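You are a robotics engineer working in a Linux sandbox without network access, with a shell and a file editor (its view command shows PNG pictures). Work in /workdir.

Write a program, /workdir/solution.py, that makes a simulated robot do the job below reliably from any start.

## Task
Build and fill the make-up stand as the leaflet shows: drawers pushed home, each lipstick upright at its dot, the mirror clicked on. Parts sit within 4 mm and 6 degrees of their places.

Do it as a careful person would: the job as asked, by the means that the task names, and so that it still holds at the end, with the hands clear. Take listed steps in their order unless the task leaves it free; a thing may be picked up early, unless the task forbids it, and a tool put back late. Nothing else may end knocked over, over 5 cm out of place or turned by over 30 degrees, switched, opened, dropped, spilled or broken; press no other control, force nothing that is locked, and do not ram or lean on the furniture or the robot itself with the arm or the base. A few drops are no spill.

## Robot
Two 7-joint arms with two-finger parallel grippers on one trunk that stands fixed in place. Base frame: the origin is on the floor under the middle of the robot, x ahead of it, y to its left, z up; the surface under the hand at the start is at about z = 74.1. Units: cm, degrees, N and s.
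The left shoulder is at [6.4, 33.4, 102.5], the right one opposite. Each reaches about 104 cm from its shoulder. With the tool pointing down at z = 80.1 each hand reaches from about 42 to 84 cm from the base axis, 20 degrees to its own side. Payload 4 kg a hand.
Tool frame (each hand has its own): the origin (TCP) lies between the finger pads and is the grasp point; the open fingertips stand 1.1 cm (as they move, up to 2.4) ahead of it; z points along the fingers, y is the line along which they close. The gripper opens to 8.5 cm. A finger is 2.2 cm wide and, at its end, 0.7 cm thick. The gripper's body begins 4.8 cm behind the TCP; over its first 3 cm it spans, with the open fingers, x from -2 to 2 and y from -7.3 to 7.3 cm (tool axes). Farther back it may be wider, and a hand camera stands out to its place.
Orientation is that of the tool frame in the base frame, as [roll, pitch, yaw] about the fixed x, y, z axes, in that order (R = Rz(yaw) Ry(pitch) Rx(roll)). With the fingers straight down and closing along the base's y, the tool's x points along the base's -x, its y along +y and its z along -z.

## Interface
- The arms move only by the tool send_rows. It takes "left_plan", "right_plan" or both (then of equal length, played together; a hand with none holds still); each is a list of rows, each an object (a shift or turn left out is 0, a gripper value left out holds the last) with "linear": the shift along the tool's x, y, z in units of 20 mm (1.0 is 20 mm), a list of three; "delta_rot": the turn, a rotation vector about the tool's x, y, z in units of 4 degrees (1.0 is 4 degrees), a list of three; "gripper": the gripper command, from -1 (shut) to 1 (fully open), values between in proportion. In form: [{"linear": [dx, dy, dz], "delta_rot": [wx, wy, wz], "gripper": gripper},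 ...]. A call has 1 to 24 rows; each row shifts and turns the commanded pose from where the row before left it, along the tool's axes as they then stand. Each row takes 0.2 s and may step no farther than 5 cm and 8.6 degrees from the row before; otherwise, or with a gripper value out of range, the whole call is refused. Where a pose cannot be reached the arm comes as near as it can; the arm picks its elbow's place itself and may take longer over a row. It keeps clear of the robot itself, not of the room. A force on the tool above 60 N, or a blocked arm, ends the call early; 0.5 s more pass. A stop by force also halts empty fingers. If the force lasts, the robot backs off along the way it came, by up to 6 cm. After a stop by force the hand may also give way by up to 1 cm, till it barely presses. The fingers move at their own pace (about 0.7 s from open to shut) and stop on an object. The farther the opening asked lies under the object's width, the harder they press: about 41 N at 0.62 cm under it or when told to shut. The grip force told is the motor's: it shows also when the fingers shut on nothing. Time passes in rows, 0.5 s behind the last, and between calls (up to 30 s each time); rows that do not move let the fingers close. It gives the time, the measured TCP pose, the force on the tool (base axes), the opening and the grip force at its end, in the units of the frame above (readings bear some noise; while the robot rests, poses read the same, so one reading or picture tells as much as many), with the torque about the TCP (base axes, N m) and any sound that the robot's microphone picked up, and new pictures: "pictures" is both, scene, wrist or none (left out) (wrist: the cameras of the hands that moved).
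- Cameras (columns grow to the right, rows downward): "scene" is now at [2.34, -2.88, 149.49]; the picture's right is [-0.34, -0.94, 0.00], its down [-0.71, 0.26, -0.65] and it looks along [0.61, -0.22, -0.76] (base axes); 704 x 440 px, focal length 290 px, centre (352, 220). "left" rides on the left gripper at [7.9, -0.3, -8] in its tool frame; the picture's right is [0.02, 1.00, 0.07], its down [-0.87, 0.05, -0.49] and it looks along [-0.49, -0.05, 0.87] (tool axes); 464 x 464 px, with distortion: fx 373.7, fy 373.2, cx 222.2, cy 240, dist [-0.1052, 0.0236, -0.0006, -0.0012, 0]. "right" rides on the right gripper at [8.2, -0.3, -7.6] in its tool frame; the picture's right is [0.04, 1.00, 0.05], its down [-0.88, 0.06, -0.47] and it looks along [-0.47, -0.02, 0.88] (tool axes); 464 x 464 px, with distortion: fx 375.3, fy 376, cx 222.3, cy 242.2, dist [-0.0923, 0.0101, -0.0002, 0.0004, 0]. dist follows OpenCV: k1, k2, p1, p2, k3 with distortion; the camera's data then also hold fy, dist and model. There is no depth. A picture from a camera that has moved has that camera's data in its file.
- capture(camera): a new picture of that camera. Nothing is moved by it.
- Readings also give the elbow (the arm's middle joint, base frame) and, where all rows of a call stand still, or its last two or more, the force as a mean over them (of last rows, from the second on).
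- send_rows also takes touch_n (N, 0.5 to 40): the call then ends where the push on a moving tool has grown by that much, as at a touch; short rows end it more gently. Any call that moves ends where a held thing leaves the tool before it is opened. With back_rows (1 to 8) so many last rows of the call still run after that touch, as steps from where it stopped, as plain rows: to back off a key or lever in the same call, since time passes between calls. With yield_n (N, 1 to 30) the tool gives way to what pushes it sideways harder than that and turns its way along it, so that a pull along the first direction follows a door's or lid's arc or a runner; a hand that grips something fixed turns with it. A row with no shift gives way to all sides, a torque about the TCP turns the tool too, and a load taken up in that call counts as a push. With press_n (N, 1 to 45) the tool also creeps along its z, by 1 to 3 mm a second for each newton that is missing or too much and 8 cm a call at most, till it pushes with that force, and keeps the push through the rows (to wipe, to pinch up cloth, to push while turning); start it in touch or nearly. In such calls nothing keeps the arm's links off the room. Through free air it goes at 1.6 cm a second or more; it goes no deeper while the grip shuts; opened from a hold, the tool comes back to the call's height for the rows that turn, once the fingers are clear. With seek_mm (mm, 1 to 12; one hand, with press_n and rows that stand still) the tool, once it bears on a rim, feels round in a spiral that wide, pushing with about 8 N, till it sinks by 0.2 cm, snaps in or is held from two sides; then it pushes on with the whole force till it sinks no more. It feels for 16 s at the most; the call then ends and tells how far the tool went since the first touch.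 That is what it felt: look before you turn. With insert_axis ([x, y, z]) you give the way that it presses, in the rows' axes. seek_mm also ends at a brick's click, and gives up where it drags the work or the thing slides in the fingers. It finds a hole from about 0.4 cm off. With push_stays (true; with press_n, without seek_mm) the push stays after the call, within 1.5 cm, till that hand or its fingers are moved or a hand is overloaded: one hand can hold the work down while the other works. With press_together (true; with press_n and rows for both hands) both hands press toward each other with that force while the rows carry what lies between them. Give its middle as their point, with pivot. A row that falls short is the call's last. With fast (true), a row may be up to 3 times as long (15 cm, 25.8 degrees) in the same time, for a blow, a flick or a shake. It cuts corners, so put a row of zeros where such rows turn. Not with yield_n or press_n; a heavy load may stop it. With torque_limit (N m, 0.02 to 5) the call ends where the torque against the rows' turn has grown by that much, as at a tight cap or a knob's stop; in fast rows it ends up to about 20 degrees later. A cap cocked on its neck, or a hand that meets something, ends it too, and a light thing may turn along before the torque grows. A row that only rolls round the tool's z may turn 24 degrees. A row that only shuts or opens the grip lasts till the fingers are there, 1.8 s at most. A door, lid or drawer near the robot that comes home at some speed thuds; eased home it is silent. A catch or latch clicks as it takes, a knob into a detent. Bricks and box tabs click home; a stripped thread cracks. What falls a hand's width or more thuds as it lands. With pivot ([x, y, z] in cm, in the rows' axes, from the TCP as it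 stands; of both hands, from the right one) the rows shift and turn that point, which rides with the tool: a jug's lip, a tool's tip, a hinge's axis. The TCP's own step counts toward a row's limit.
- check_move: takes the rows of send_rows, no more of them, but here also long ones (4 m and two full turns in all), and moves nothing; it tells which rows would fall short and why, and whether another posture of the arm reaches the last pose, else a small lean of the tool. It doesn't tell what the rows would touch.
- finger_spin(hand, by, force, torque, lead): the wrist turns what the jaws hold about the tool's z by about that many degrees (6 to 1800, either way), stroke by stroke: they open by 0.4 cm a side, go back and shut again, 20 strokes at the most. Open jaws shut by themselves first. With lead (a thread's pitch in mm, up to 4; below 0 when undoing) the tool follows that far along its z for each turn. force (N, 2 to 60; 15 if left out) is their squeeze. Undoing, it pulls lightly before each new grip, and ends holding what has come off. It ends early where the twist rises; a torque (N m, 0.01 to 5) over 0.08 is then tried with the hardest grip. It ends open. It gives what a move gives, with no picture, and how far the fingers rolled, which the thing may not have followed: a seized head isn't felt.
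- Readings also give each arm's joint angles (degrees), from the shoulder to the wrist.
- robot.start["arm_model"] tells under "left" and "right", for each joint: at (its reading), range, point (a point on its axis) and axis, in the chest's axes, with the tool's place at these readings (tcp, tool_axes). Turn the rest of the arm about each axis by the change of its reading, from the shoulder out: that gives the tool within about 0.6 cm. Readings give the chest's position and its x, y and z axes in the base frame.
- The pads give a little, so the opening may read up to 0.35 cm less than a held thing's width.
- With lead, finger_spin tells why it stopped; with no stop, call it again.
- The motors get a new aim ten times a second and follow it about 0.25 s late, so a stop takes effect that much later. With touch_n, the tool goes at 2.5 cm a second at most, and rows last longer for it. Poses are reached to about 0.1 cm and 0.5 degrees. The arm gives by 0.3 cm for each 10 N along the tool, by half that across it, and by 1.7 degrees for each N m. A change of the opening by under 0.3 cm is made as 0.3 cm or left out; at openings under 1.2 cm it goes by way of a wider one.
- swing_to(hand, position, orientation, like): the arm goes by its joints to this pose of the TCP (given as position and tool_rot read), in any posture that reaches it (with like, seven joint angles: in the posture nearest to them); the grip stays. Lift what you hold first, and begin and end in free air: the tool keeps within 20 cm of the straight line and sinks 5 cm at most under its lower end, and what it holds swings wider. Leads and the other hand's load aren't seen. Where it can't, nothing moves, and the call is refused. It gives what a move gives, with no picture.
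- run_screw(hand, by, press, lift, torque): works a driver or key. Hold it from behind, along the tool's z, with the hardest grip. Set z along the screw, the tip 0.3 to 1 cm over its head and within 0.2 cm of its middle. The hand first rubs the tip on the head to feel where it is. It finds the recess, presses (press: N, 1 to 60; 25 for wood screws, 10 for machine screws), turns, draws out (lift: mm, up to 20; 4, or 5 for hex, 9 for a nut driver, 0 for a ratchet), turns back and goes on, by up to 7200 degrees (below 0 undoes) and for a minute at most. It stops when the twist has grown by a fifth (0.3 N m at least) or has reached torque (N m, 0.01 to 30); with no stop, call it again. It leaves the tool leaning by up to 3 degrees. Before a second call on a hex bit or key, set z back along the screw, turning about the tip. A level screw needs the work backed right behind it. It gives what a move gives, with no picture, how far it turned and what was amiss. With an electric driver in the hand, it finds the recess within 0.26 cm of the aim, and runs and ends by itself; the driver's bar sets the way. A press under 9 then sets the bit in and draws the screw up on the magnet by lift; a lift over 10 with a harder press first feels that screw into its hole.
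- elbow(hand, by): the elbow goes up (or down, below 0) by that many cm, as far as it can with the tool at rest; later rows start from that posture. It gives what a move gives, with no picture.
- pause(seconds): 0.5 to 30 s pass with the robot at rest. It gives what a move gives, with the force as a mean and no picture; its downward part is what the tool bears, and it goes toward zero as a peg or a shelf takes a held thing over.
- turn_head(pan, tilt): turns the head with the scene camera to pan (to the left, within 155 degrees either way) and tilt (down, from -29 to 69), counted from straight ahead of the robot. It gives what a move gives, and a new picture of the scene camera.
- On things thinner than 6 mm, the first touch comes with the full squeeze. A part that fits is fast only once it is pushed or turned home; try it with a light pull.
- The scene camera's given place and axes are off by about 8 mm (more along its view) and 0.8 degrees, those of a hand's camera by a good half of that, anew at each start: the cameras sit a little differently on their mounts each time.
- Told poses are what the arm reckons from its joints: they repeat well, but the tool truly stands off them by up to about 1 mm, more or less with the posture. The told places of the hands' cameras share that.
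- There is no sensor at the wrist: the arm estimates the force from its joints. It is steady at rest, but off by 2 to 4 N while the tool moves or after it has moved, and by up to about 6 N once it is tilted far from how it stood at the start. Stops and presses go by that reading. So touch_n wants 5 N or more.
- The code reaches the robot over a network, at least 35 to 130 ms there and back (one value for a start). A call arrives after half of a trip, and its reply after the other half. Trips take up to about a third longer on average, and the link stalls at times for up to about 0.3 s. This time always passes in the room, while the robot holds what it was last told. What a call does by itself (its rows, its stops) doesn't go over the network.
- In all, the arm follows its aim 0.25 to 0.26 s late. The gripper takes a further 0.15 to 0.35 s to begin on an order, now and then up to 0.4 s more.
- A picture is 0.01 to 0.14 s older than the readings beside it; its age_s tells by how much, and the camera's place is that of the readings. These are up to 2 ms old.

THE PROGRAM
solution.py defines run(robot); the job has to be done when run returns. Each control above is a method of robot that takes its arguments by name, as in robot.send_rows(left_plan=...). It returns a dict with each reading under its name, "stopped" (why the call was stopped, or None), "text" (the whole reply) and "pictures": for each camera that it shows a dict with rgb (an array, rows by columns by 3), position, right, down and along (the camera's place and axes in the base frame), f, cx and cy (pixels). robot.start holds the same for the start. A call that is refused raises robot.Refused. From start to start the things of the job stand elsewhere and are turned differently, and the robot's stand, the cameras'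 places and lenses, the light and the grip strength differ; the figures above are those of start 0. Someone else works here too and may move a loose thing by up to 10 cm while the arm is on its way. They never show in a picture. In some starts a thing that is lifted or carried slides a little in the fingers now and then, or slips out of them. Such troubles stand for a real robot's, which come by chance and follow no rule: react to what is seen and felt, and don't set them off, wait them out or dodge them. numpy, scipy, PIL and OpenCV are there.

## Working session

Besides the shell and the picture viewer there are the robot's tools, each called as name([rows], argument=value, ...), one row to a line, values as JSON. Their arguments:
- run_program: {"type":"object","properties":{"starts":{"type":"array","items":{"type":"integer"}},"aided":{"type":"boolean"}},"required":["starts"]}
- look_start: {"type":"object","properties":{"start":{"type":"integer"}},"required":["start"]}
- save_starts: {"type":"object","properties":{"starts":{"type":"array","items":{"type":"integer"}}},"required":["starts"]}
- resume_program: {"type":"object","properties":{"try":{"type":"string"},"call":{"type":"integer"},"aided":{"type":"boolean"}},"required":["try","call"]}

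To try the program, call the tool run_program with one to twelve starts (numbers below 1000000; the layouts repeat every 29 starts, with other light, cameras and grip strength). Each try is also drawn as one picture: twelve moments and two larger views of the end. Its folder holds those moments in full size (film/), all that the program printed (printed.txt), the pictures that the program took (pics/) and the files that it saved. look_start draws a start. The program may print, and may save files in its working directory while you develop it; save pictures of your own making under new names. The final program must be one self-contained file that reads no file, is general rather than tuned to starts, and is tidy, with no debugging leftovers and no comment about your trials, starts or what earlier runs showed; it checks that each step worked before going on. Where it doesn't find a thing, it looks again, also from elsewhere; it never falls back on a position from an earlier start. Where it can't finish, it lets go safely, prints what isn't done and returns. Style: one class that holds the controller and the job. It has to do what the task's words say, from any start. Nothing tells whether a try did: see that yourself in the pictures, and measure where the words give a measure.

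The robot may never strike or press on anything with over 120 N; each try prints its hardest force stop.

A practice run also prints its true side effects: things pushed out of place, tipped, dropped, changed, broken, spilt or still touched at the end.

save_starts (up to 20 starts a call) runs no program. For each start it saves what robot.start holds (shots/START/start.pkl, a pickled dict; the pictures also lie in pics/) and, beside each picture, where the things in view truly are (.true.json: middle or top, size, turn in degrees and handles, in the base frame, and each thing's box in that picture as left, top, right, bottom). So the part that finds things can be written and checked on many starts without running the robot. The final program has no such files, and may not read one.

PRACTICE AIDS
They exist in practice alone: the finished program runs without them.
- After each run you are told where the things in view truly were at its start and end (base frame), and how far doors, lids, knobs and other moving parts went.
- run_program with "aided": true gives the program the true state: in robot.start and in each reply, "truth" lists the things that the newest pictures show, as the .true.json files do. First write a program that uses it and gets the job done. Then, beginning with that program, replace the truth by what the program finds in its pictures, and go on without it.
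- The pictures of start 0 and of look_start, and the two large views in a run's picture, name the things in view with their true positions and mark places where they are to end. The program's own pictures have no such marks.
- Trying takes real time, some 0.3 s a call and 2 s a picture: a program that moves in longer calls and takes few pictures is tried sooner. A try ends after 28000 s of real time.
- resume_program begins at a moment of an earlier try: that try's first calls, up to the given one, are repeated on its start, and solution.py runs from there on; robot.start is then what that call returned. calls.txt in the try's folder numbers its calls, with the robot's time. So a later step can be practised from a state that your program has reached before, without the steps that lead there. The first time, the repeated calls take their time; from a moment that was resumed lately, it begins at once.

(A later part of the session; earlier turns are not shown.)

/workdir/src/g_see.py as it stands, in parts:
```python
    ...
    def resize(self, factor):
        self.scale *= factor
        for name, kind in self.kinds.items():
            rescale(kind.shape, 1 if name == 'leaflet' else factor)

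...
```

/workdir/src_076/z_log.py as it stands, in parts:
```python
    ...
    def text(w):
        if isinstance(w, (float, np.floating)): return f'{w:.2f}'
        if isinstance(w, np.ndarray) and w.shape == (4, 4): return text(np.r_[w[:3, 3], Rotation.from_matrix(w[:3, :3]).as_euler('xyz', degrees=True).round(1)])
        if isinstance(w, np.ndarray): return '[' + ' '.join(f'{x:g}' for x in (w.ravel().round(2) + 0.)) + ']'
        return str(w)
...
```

run_program(starts=[207,209,210,211,212,213,214,215])

```text
start 207: the program ran to its end; ended at 1528 s after 950 calls; force stops 0; side effects: none; picture: runs/076_start207/film.png
truly, at the start (base frame, cm): make-up stand base middle [73.0, -6.4, 73.9], turned 172.0 degrees; upright panel middle [63.2, 40.1, 77.2], turned 101.0 degrees; upright panel middle [63.9, 36.2, 77.2], turned 101.0 degrees; upright panel middle [64.7, 32.4, 77.2], turned 101.0 degrees; white back panel middle [62.4, 43.9, 76.9], turned -169.0 degrees; pink drawer middle [48.3, 10.4, 75.9], turned -168.0 degrees; pink drawer middle [62.1, 17.3, 75.9], turned 167.0 degrees; top deck middle [75.7, -40.4, 75.1], turned -55.0 degrees; ruby lipstick middle [62.0, -17.3, 76.8], turned -80.0 degrees; rose lipstick middle [58.5, -27.6, 76.8], turned -75.0 degrees; coral lipstick middle [44.0, -37.4, 76.8], turned -60.0 degrees; plum lipstick middle [77.4, -19.0, 76.8], turned -104.0 degrees; cocoa lipstick middle [59.1, -41.4, 76.8], turned -115.0 degrees; onyx lipstick middle [51.4, -32.1, 76.8], turned -53.0 degrees; black powder brush middle [48.8, -8.0, 80.2], turned 79.0 degrees; teal shadow brush middle [47.7, -12.2, 79.4], turned -125.0 degrees
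truly, at the end (base frame, cm): make-up stand base middle [54.7, 5.4, 73.9], turned 127.0 degrees; upright panel middle [47.7, 14.5, 77.5], turned -52.0 degrees; upright panel middle [61.7, -3.8, 77.5], turned 127.0 degrees; upright panel middle [54.7, 5.3, 77.5], turned 128.0 degrees; white back panel middle [49.6, 1.6, 77.0], turned 127.0 degrees; pink drawer middle [51.8, 10.4, 77.3], turned 127.0 degrees; pink drawer middle [58.7, 1.3, 77.3], turned 127.0 degrees; top deck middle [54.4, 5.1, 82.1], turned 128.0 degrees; ruby lipstick middle [60.0, -1.6, 85.1], turned -71.0 degrees; rose lipstick middle [57.8, 1.1, 85.1], turned -52.0 degrees; coral lipstick middle [55.7, 4.0, 85.1], turned -22.0 degrees; plum lipstick middle [53.6, 6.7, 85.1], turned -157.0 degrees; cocoa lipstick middle [51.4, 9.6, 85.1], turned -62.0 degrees; onyx lipstick middle [49.2, 12.3, 85.1], turned -15.0 degrees; black powder brush middle [44.7, 10.0, 87.7], turned 71.0 degrees; teal shadow brush middle [54.0, -2.1, 86.9], turned -116.0 degrees
Mishap: the left arm did not follow its way.
The stand is built and filled.

start 209: the program ran to its end; ended at 1407 s after 868 calls; force stops 0; side effects: none; picture: runs/076_start209/film.png
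truly, at the start (base frame, cm): make-up stand base middle [70.1, 14.7, 74.7], turned 104.0 degrees; upright panel middle [57.5, 60.6, 78.1], turned 100.0 degrees; upright panel middle [58.1, 56.7, 78.1], turned 100.0 degrees; upright panel middle [58.8, 52.8, 78.1], turned -80.0 degrees; white back panel middle [55.3, 65.7, 77.7], turned -172.0 degrees; pink drawer middle [48.6, 30.5, 76.7], turned -77.0 degrees; pink drawer middle [66.5, 38.1, 76.7], turned -56.0 degrees; top deck middle [88.4, -17.0, 75.8], turned 153.0 degrees; ruby lipstick middle [65.0, -27.3, 77.6], turned 71.0 degrees; rose lipstick middle [63.6, -17.6, 77.6], turned 42.0 degrees; coral lipstick middle [75.0, -1.9, 77.6], turned -17.0 degrees; plum lipstick middle [69.2, -4.6, 77.6], turned -105.0 degrees; cocoa lipstick middle [60.3, -0.4, 77.6], turned 167.0 degrees; onyx lipstick middle [65.0, -9.6, 77.6], turned -68.0 degrees; black powder brush middle [54.1, -3.5, 81.1], turned -117.0 degrees; teal shadow brush middle [55.3, -7.8, 80.3], turned -36.0 degrees
truly, at the end (base frame, cm): make-up stand base middle [61.0, 11.5, 74.7], turned 178.0 degrees; upright panel middle [49.3, 11.8, 78.3], turned 178.0 degrees; upright panel middle [61.1, 11.4, 78.3], turned -2.0 degrees; white back panel middle [60.8, 5.0, 77.8], turned 178.0 degrees; top deck middle [61.1, 11.0, 83.0], turned 178.0 degrees; ruby lipstick middle [70.1, 11.0, 86.0], turned 84.0 degrees; rose lipstick middle [66.5, 11.1, 86.0], turned -25.0 degrees; coral lipstick middle [62.9, 11.1, 86.0], turned -35.0 degrees; plum lipstick middle [59.2, 11.4, 86.0], turned -77.0 degrees; cocoa lipstick middle [55.7, 11.4, 86.0], turned -104.0 degrees; onyx lipstick middle [52.2, 11.6, 86.0], turned -54.0 degrees; black powder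 brush middle [70.9, 5.8, 88.7], turned -133.0 degrees; teal shadow brush middle [55.4, 6.4, 87.9], turned -67.0 degrees; teal shadow brush middle [66.4, 6.0, 87.9], turned -25.0 degrees; black powder brush middle [50.9, 6.5, 88.7], turned 28.0 degrees; gold mirror stem middle [60.9, 6.2, 86.1], turned -2.0 degrees
Mishap: stopped in row 6 (left hand): the held thing left the tool.
The stand is built and filled.

start 210: the program ran to its end; ended at 1405 s after 835 calls; force stops 0; side effects: none; picture: runs/076_start210/film.png
truly, at the start (base frame, cm): make-up stand base middle [70.4, 16.2, 74.9], turned 101.0 degrees; upright panel middle [50.9, 52.9, 78.2], turned 118.0 degrees; upright panel middle [52.7, 49.5, 78.2], turned 118.0 degrees; upright panel middle [54.5, 46.1, 78.2], turned 118.0 degrees; white back panel middle [47.0, 57.9, 77.4], turned -157.0 degrees; pink drawer middle [50.5, 22.3, 76.9], turned 18.0 degrees; pink drawer middle [63.5, 35.5, 76.9], turned -74.0 degrees; top deck middle [77.4, -12.9, 76.1], turned 121.0 degrees; ruby lipstick middle [54.8, -13.7, 77.8], turned -156.0 degrees; rose lipstick middle [58.6, 0.7, 77.8], turned -40.0 degrees; coral lipstick middle [59.4, -4.5, 77.8], turned -15.0 degrees; plum lipstick middle [63.4, -16.4, 77.8], turned 57.0 degrees; cocoa lipstick middle [58.7, -22.4, 77.8], turned -151.0 degrees; onyx lipstick middle [56.0, -7.0, 77.8], turned 70.0 degrees; black powder brush middle [47.1, -3.3, 81.1], turned 165.0 degrees; teal shadow brush middle [52.3, -21.9, 80.4], turned -164.0 degrees
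truly, at the end (base frame, cm): make-up stand base middle [55.6, 10.2, 74.9], turned 115.0 degrees; upright panel middle [55.5, 10.1, 78.4], turned 115.0 degrees; upright panel middle [60.2, -0.2, 78.4], turned 115.0 degrees; upright panel middle [50.7, 20.5, 78.4], turned 115.0 degrees; white back panel middle [49.8, 7.5, 78.0], turned 115.0 degrees; pink drawer middle [58.6, 5.3, 78.3], turned 115.0 degrees; pink drawer middle [53.8, 15.7, 78.3], turned 115.0 degrees; top deck middle [55.1, 10.0, 83.0], turned 115.0 degrees; ruby lipstick middle [59.0, 2.2, 86.0], turned -72.0 degrees; rose lipstick middle [57.5, 5.4, 86.0], turned -45.0 degrees; coral lipstick middle [56.1, 8.5, 86.0], turned -96.0 degrees; plum lipstick middle [54.7, 11.7, 86.0], turned 65.0 degrees; cocoa lipstick middle [53.2, 14.9, 86.0], turned -127.0 degrees; onyx lipstick middle [51.7, 18.0, 86.0], turned 95.0 degrees; black powder brush middle [46.9, 16.9, 88.6], turned 175.0 degrees; teal shadow brush middle [53.1, 3.1, 87.8], turned -168.0 degrees
Mishap: the powder brush is not where it was.
The stand is built and filled.

start 211: the program ran to its end; ended at 1655 s after 1010 calls; force stops 0; side effects: none; picture: runs/076_start211/film.png
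truly, at the start (base frame, cm): make-up stand base middle [69.6, 9.0, 73.8], turned 169.0 degrees; upright panel middle [70.6, 49.7, 77.0], turned 127.0 degrees; upright panel middle [71.9, 47.7, 77.0], turned 129.0 degrees; upright panel middle [74.3, 44.7, 77.0], turned 129.0 degrees; white back panel middle [67.1, 53.6, 76.6], turned 39.0 degrees; pink drawer middle [58.0, 30.8, 75.8], turned -91.0 degrees; pink drawer middle [75.5, 29.4, 75.8], turned 99.0 degrees; top deck middle [79.9, -25.2, 74.9], turned 70.0 degrees; ruby lipstick middle [66.4, -10.1, 76.6], turned -128.0 degrees; rose lipstick middle [58.1, -45.1, 76.6], turned -158.0 degrees; coral lipstick middle [56.8, -25.8, 76.6], turned 105.0 degrees; plum lipstick middle [57.2, -31.3, 76.6], turned -93.0 degrees; cocoa lipstick middle [57.8, -8.1, 76.6], turned -133.0 degrees; onyx lipstick middle [73.2, -7.2, 76.6], turned 63.0 degrees; black powder brush middle [48.2, -7.8, 79.9], turned 155.0 degrees; teal shadow brush middle [48.4, -12.1, 79.1], turned 62.0 degrees
truly, at the end (base frame, cm): make-up stand base middle [60.6, 8.7, 73.8], turned -162.0 degrees; upright panel middle [50.0, 5.1, 77.2], turned -161.0 degrees; upright panel middle [60.7, 8.6, 77.2], turned -161.0 degrees; upright panel middle [71.3, 12.1, 77.2], turned -162.0 degrees; pink drawer middle [65.7, 11.1, 77.1], turned -162.0 degrees; pink drawer middle [55.1, 7.6, 77.1], turned -162.0 degrees; top deck middle [60.8, 8.2, 81.7], turned -162.0 degrees; ruby lipstick middle [68.9, 11.1, 84.6], turned -110.0 degrees; rose lipstick middle [65.6, 10.1, 84.6], turned -57.0 degrees; coral lipstick middle [62.3, 9.0, 84.6], turned 93.0 degrees; plum lipstick middle [59.1, 7.9, 84.6], turned -45.0 degrees; cocoa lipstick middle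 [55.8, 6.8, 84.6], turned -154.0 degrees; onyx lipstick middle [52.6, 5.8, 84.6], turned 77.0 degrees; black powder brush middle [53.2, 0.9, 87.2], turned -172.0 degrees; teal shadow brush middle [67.3, 5.5, 86.5], turned -14.0 degrees; teal shadow brush middle [57.2, 2.2, 86.5], turned 97.0 degrees
Mishap: stopped in row 9 (left hand): the held thing left the tool.
Mishap: stopped in row 11 (right hand): the held thing left the tool.
Mishap: stopped in row 7 (right hand): the held thing left the tool.
The stand is built and filled.

start 212: the program ran to its end; ended at 1464 s after 857 calls; force stops 0; side effects: none; picture: runs/076_start212/film.png
truly, at the start (base frame, cm): make-up stand base middle [84.8, -11.9, 74.5], turned 20.0 degrees; upright panel middle [69.6, 34.9, 77.8], turned 69.0 degrees; upright panel middle [68.2, 31.2, 77.8], turned 70.0 degrees; upright panel middle [66.9, 27.6, 77.8], turned 70.0 degrees; white back panel middle [70.9, 38.6, 77.4], turned -20.0 degrees; pink drawer middle [60.0, 9.9, 76.5], turned 4.0 degrees; pink drawer middle [80.9, 16.7, 76.5], turned 50.0 degrees; top deck middle [93.1, -39.6, 75.6], turned 2.0 degrees; ruby lipstick middle [55.7, -43.3, 77.3], turned -101.0 degrees; rose lipstick middle [66.2, -52.2, 77.3], turned -69.0 degrees; coral lipstick middle [60.1, -39.0, 77.3], turned 48.0 degrees; plum lipstick middle [75.0, -25.6, 77.3], turned -117.0 degrees; cocoa lipstick middle [76.0, -31.6, 77.3], turned -97.0 degrees; onyx lipstick middle [64.6, -22.2, 77.3], turned -107.0 degrees; black powder brush middle [57.3, -10.2, 80.7], turned 69.0 degrees; teal shadow brush middle [57.8, -14.6, 79.9], turned 142.0 degrees
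truly, at the end (base frame, cm): make-up stand base middle [60.8, 9.4, 74.5], turned -68.0 degrees; upright panel middle [56.5, 20.0, 78.0], turned -68.0 degrees; upright panel middle [60.9, 9.4, 78.0], turned -67.0 degrees; upright panel middle [65.3, -1.3, 78.0], turned -67.0 degrees; white back panel middle [66.8, 11.8, 77.5], turned -68.0 degrees; pink drawer middle [62.4, 3.7, 77.8], turned -68.0 degrees; pink drawer middle [58.0, 14.4, 77.8], turned -68.0 degrees; top deck middle [61.3, 9.5, 82.6], turned -68.0 degrees; ruby lipstick middle [57.7, 17.6, 85.6], turned -34.0 degrees; rose lipstick middle [59.1, 14.3, 85.6], turned -2.0 degrees; coral lipstick middle [60.4, 11.0, 85.6], turned 131.0 degrees; plum lipstick middle [61.7, 7.8, 85.6], turned -79.0 degrees; cocoa lipstick middle [63.1, 4.6, 85.6], turned -60.0 degrees; onyx lipstick middle [64.4, 1.4, 85.6], turned 172.0 degrees; black powder brush middle [62.0, 20.4, 88.2], turned -28.0 degrees; teal shadow brush middle [63.6, 16.4, 87.4], turned -165.0 degrees
Mishap: the left arm did not follow its way.
The stand is built and filled.

start 213: the program ran to its end; ended at 1279 s after 794 calls; force stops 0; side effects: none; picture: runs/076_start213/film.png
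truly, at the start (base frame, cm): make-up stand base middle [56.7, -22.3, 75.5], turned -174.0 degrees; upright panel middle [69.9, 20.1, 78.8], turned 79.0 degrees; upright panel middle [69.9, 15.9, 78.8], turned 77.0 degrees; upright panel middle [68.4, 10.7, 78.8], turned 79.0 degrees; white back panel middle [70.7, 23.9, 78.0], turned 169.0 degrees; pink drawer middle [50.5, -0.4, 77.5], turned -47.0 degrees; pink drawer middle [68.9, -4.3, 77.5], turned -85.0 degrees; top deck middle [77.1, -53.7, 76.6], turned 96.0 degrees; ruby lipstick middle [58.5, -54.7, 78.3], turned -99.0 degrees; rose lipstick middle [61.1, -37.3, 78.3], turned 75.0 degrees; coral lipstick middle [71.7, -34.2, 78.3], turned 169.0 degrees; plum lipstick middle [39.1, -67.9, 78.3], turned -66.0 degrees; cocoa lipstick middle [45.9, -63.7, 78.3], turned -172.0 degrees; onyx lipstick middle [59.5, -45.2, 78.3], turned -160.0 degrees; black powder brush middle [47.7, -36.5, 81.7], turned 42.0 degrees; teal shadow brush middle [42.4, -48.3, 80.9], turned -76.0 degrees
truly, at the end (base frame, cm): make-up stand base middle [56.7, -22.4, 75.5], turned -173.0 degrees; upright panel middle [68.0, -21.1, 79.0], turned 7.0 degrees; upright panel middle [56.7, -22.4, 79.0], turned 7.0 degrees; upright panel middle [45.5, -23.7, 79.0], turned 7.0 degrees; pink drawer middle [51.0, -22.3, 78.8], turned -173.0 degrees; pink drawer middle [62.3, -21.0, 78.8], turned -173.0 degrees; top deck middle [56.8, -22.8, 83.6], turned -173.0 degrees; ruby lipstick middle [65.4, -21.4, 86.5], turned -107.0 degrees; rose lipstick middle [62.0, -21.9, 86.5], turned 100.0 degrees; coral lipstick middle [58.5, -22.2, 86.5], turned 146.0 degrees; plum lipstick middle [55.1, -22.7, 86.5], turned 10.0 degrees; cocoa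 lipstick middle [51.6, -23.2, 86.5], turned -165.0 degrees; onyx lipstick middle [48.1, -23.6, 86.5], turned -138.0 degrees; black powder brush middle [66.9, -26.2, 89.1], turned 4.0 degrees; teal shadow brush middle [52.0, -28.0, 88.3], turned -55.0 degrees; teal shadow brush middle [62.7, -26.8, 88.3], turned -128.0 degrees
The stand is built and filled.

start 214: the program ran to its end; ended at 1231 s after 771 calls; force stops 0; side effects: none; picture: runs/076_start214/film.png
truly, at the start (base frame, cm): make-up stand base middle [69.9, 13.7, 75.5], turned 115.0 degrees; upright panel middle [56.8, 53.6, 78.7], turned 66.0 degrees; upright panel middle [54.0, 50.7, 78.7], turned 64.0 degrees; upright panel middle [53.6, 48.2, 78.7], turned 66.0 degrees; white back panel middle [58.3, 58.6, 78.3], turned 156.0 degrees; pink drawer middle [47.9, 20.8, 77.4], turned 176.0 degrees; pink drawer middle [69.3, 36.5, 77.4], turned -58.0 degrees; top deck middle [83.1, -26.5, 76.6], turned 61.0 degrees; ruby lipstick middle [62.3, -35.2, 78.2], turned -91.0 degrees; rose lipstick middle [58.9, -22.4, 78.2], turned -180.0 degrees; coral lipstick middle [58.7, -13.1, 78.2], turned 8.0 degrees; plum lipstick middle [63.5, -24.4, 78.2], turned -144.0 degrees; cocoa lipstick middle [68.4, -6.6, 78.2], turned -48.0 degrees; onyx lipstick middle [55.0, 3.0, 78.2], turned 162.0 degrees; black powder brush middle [53.5, -15.5, 81.6], turned 61.0 degrees; teal shadow brush middle [53.3, -19.8, 80.8], turned -149.0 degrees
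truly, at the end (base frame, cm): make-up stand base middle [55.2, 8.0, 75.5], turned 132.0 degrees; upright panel middle [47.6, 16.3, 78.9], turned 132.0 degrees; upright panel middle [55.1, 7.9, 78.9], turned -48.0 degrees; upright panel middle [62.5, -0.4, 78.9], turned -49.0 degrees; white back panel middle [50.4, 3.9, 78.4], turned -48.0 degrees; pink drawer middle [59.4, 4.3, 78.8], turned 132.0 degrees; pink drawer middle [51.9, 12.7, 78.8], turned 132.0 degrees; top deck middle [54.8, 7.7, 83.4], turned 132.0 degrees; ruby lipstick middle [60.7, 1.4, 86.3], turned -50.0 degrees; rose lipstick middle [58.4, 4.0, 86.3], turned 147.0 degrees; coral lipstick middle [56.1, 6.6, 86.3], turned 49.0 degrees; plum lipstick middle [53.8, 9.2, 86.3], turned -133.0 degrees; cocoa lipstick middle [51.6, 11.7, 86.3], turned -6.0 degrees; onyx lipstick middle [49.4, 14.3, 86.3], turned 174.0 degrees; black powder brush middle [45.1, 11.8, 88.9], turned 103.0 degrees; teal shadow brush middle [54.9, 0.7, 88.1], turned -62.0 degrees
The stand is built and filled.

start 215: the program ran to its end; ended at 1325 s after 801 calls; force stops 0; side effects: none; picture: runs/076_start215/film.png
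truly, at the start (base frame, cm): make-up stand base middle [74.8, -17.2, 74.8], turned -41.0 degrees; upright panel middle [72.8, 25.4, 78.1], turned 90.0 degrees; upright panel middle [72.8, 21.5, 78.1], turned 90.0 degrees; upright panel middle [72.8, 17.6, 78.1], turned 90.0 degrees; white back panel middle [72.9, 29.3, 77.7], turned 180.0 degrees; pink drawer middle [62.4, 5.2, 76.8], turned 68.0 degrees; pink drawer middle [82.2, 0.0, 76.8], turned -102.0 degrees; top deck middle [85.7, -44.6, 75.9], turned -179.0 degrees; ruby lipstick middle [62.0, -39.6, 77.6], turned 7.0 degrees; rose lipstick middle [54.3, -25.8, 77.6], turned -60.0 degrees; coral lipstick middle [59.2, -45.9, 77.6], turned 130.0 degrees; plum lipstick middle [79.0, -65.2, 77.6], turned 111.0 degrees; cocoa lipstick middle [66.1, -53.9, 77.6], turned -11.0 degrees; onyx lipstick middle [73.9, -59.9, 77.6], turned -135.0 degrees; black powder brush middle [55.1, -36.8, 81.1], turned -37.0 degrees; teal shadow brush middle [54.3, -41.1, 80.3], turned 163.0 degrees
truly, at the end (base frame, cm): make-up stand base middle [59.9, -17.1, 74.8], turned -87.0 degrees; upright panel middle [59.4, -5.6, 78.3], turned 93.0 degrees; upright panel middle [60.1, -17.1, 78.3], turned 94.0 degrees; upright panel middle [60.7, -28.7, 78.3], turned 94.0 degrees; pink drawer middle [58.9, -11.4, 78.2], turned -87.0 degrees; pink drawer middle [59.6, -22.9, 78.2], turned -87.0 degrees; top deck middle [60.5, -17.1, 83.0], turned -87.0 degrees; ruby lipstick middle [59.8, -8.2, 86.0], turned 69.0 degrees; rose lipstick middle [59.9, -11.8, 86.0], turned -46.0 degrees; coral lipstick middle [60.1, -15.3, 86.0], turned -153.0 degrees; plum lipstick middle [60.4, -18.8, 86.0], turned -140.0 degrees; cocoa lipstick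 middle [60.6, -22.4, 86.0], turned 24.0 degrees; onyx lipstick middle [60.8, -25.9, 86.0], turned -56.0 degrees; black powder brush middle [64.7, -7.0, 88.6], turned -78.0 degrees; teal shadow brush middle [65.0, -11.3, 87.8], turned -134.0 degrees; teal shadow brush middle [65.6, -22.3, 87.8], turned -113.0 degrees
The stand is built and filled.
```

```bash
cd /workdir && ls runs/076_start207 runs/076_start207/film && python -c "
from PIL import Image
print(Image.open('runs/076_start207/film.png').size)
import glob
for f in sorted(glob.glob('runs/076_start207/film/*'))[-3:]: print(f, Image.open(f).size if f.endswith(('png','jpg')) else '')
print(sorted(glob.glob('runs/076_start207/pics/*'))[-12:])"
```

```text
runs/076_start207:
calls.txt
film
film.png
pics
printed.txt
solution.py

runs/076_start207/film:
00_0s.png
01_54s.png
02_109s.png
03_186s.png
04_261s.png
05_368s.png
06_525s.png
07_724s.png
08_940s.png
09_1157s.png
10_1352s.png
11_1528s.png
(1280, 1000)
runs/076_start207/film/09_1157s.png (640, 400)
runs/076_start207/film/10_1352s.png (640, 400)
runs/076_start207/film/11_1528s.png (640, 400)
['runs/076_start207/pics/970_left.json', 'runs/076_start207/pics/970_left.png', 'runs/076_start207/pics/974_right.json', 'runs/076_start207/pics/974_right.png', 'runs/076_start207/pics/982_left.json', 'runs/076_start207/pics/982_left.png', 'runs/076_start207/pics/989_right.json', 'runs/076_start207/pics/989_right.png', 'runs/076_start207/pics/993_left.json', 'runs/076_start207/pics/993_left.png', 'runs/076_start207/pics/997_right.json', 'runs/076_start207/pics/997_right.png']
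```

View /workdir/runs/076_start211/film.png

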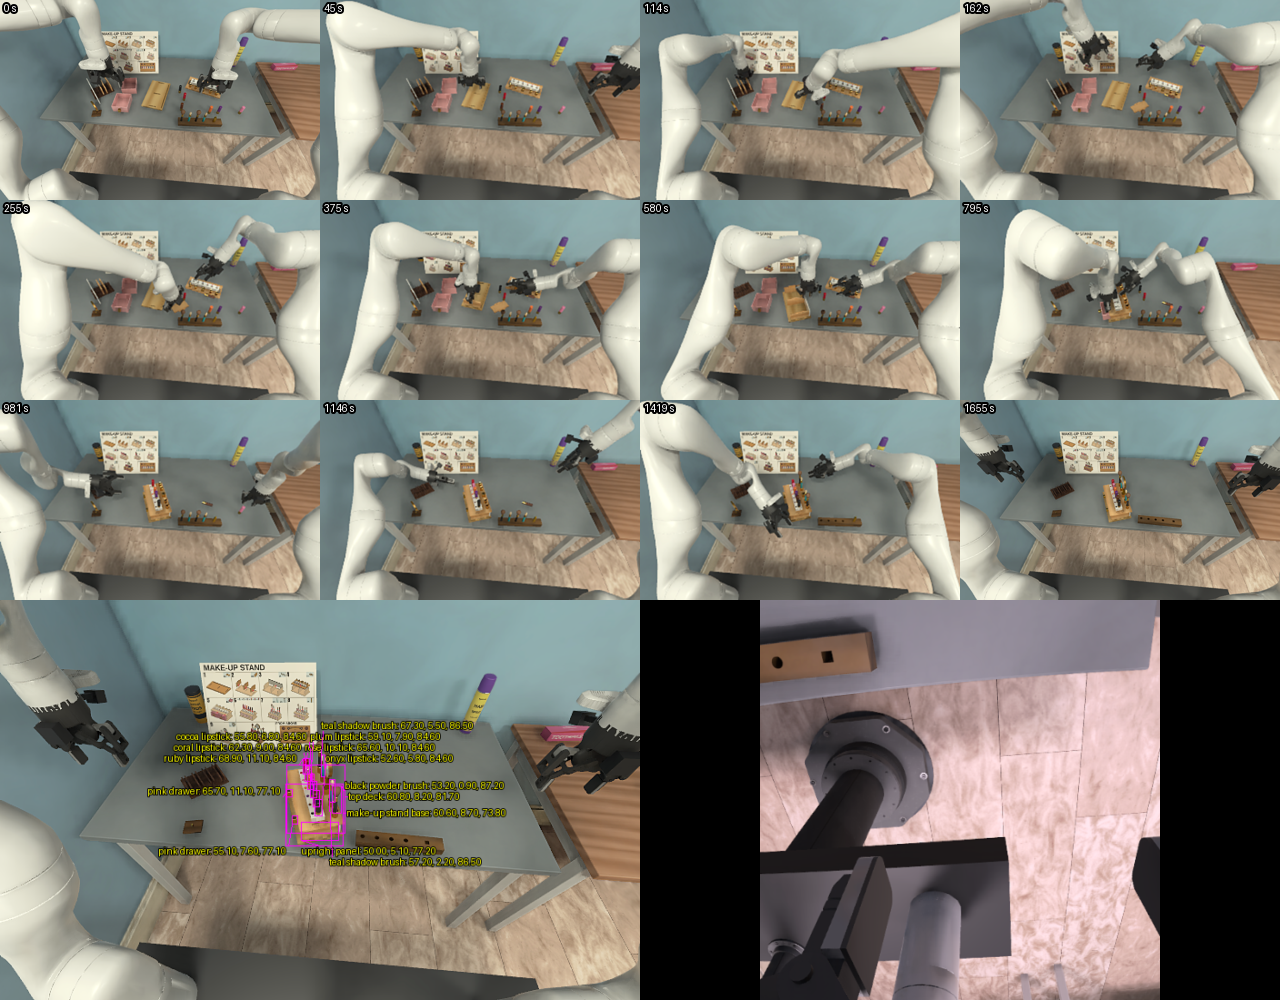

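```bash
cd /workdir && cat > endm.py <<'E'
import sys,glob,re
from PIL import Image,ImageDraw
run=sys.argv[1]; ds=sorted(glob.glob(f'runs/{run}_start*'))
for part in range(0,len(ds),4):
    M=Image.new('RGB',(400*4,400*len(ds[part:part+4])))
    for r,d in enumerate(ds[part:part+4]):
        fs=sorted([f for f in glob.glob(d+'/pics/*.png') if 'scene' not in f],key=lambda f:int(re.findall(r'/(\d+)_[a-z]+\.png',f)[0]))[-4:]
        for c,f in enumerate(fs):
            im=Image.open(f).resize((400,400)); ImageDraw.Draw(im).text((4,4),d[5:]+' '+f.split('/')[-1],fill='yellow'); M.paste(im,(400*c,400*r))
    M.save(f'v/end_{run}_{part//4}.png')
E
python endm.py 076; for d in runs/076_*; do echo $d $(grep -ci click $d/calls.txt); done; tail -3 runs/076_start211/calls.txt
```

```text
runs/076_start207 0
runs/076_start209 0
runs/076_start210 0
runs/076_start211 0
runs/076_start212 0
runs/076_start213 0
runs/076_start214 0
runs/076_start215 0
1008 1649.9 s check_move
1009 1652.3 s send_rows
1010 1654.5 s send_rows
```

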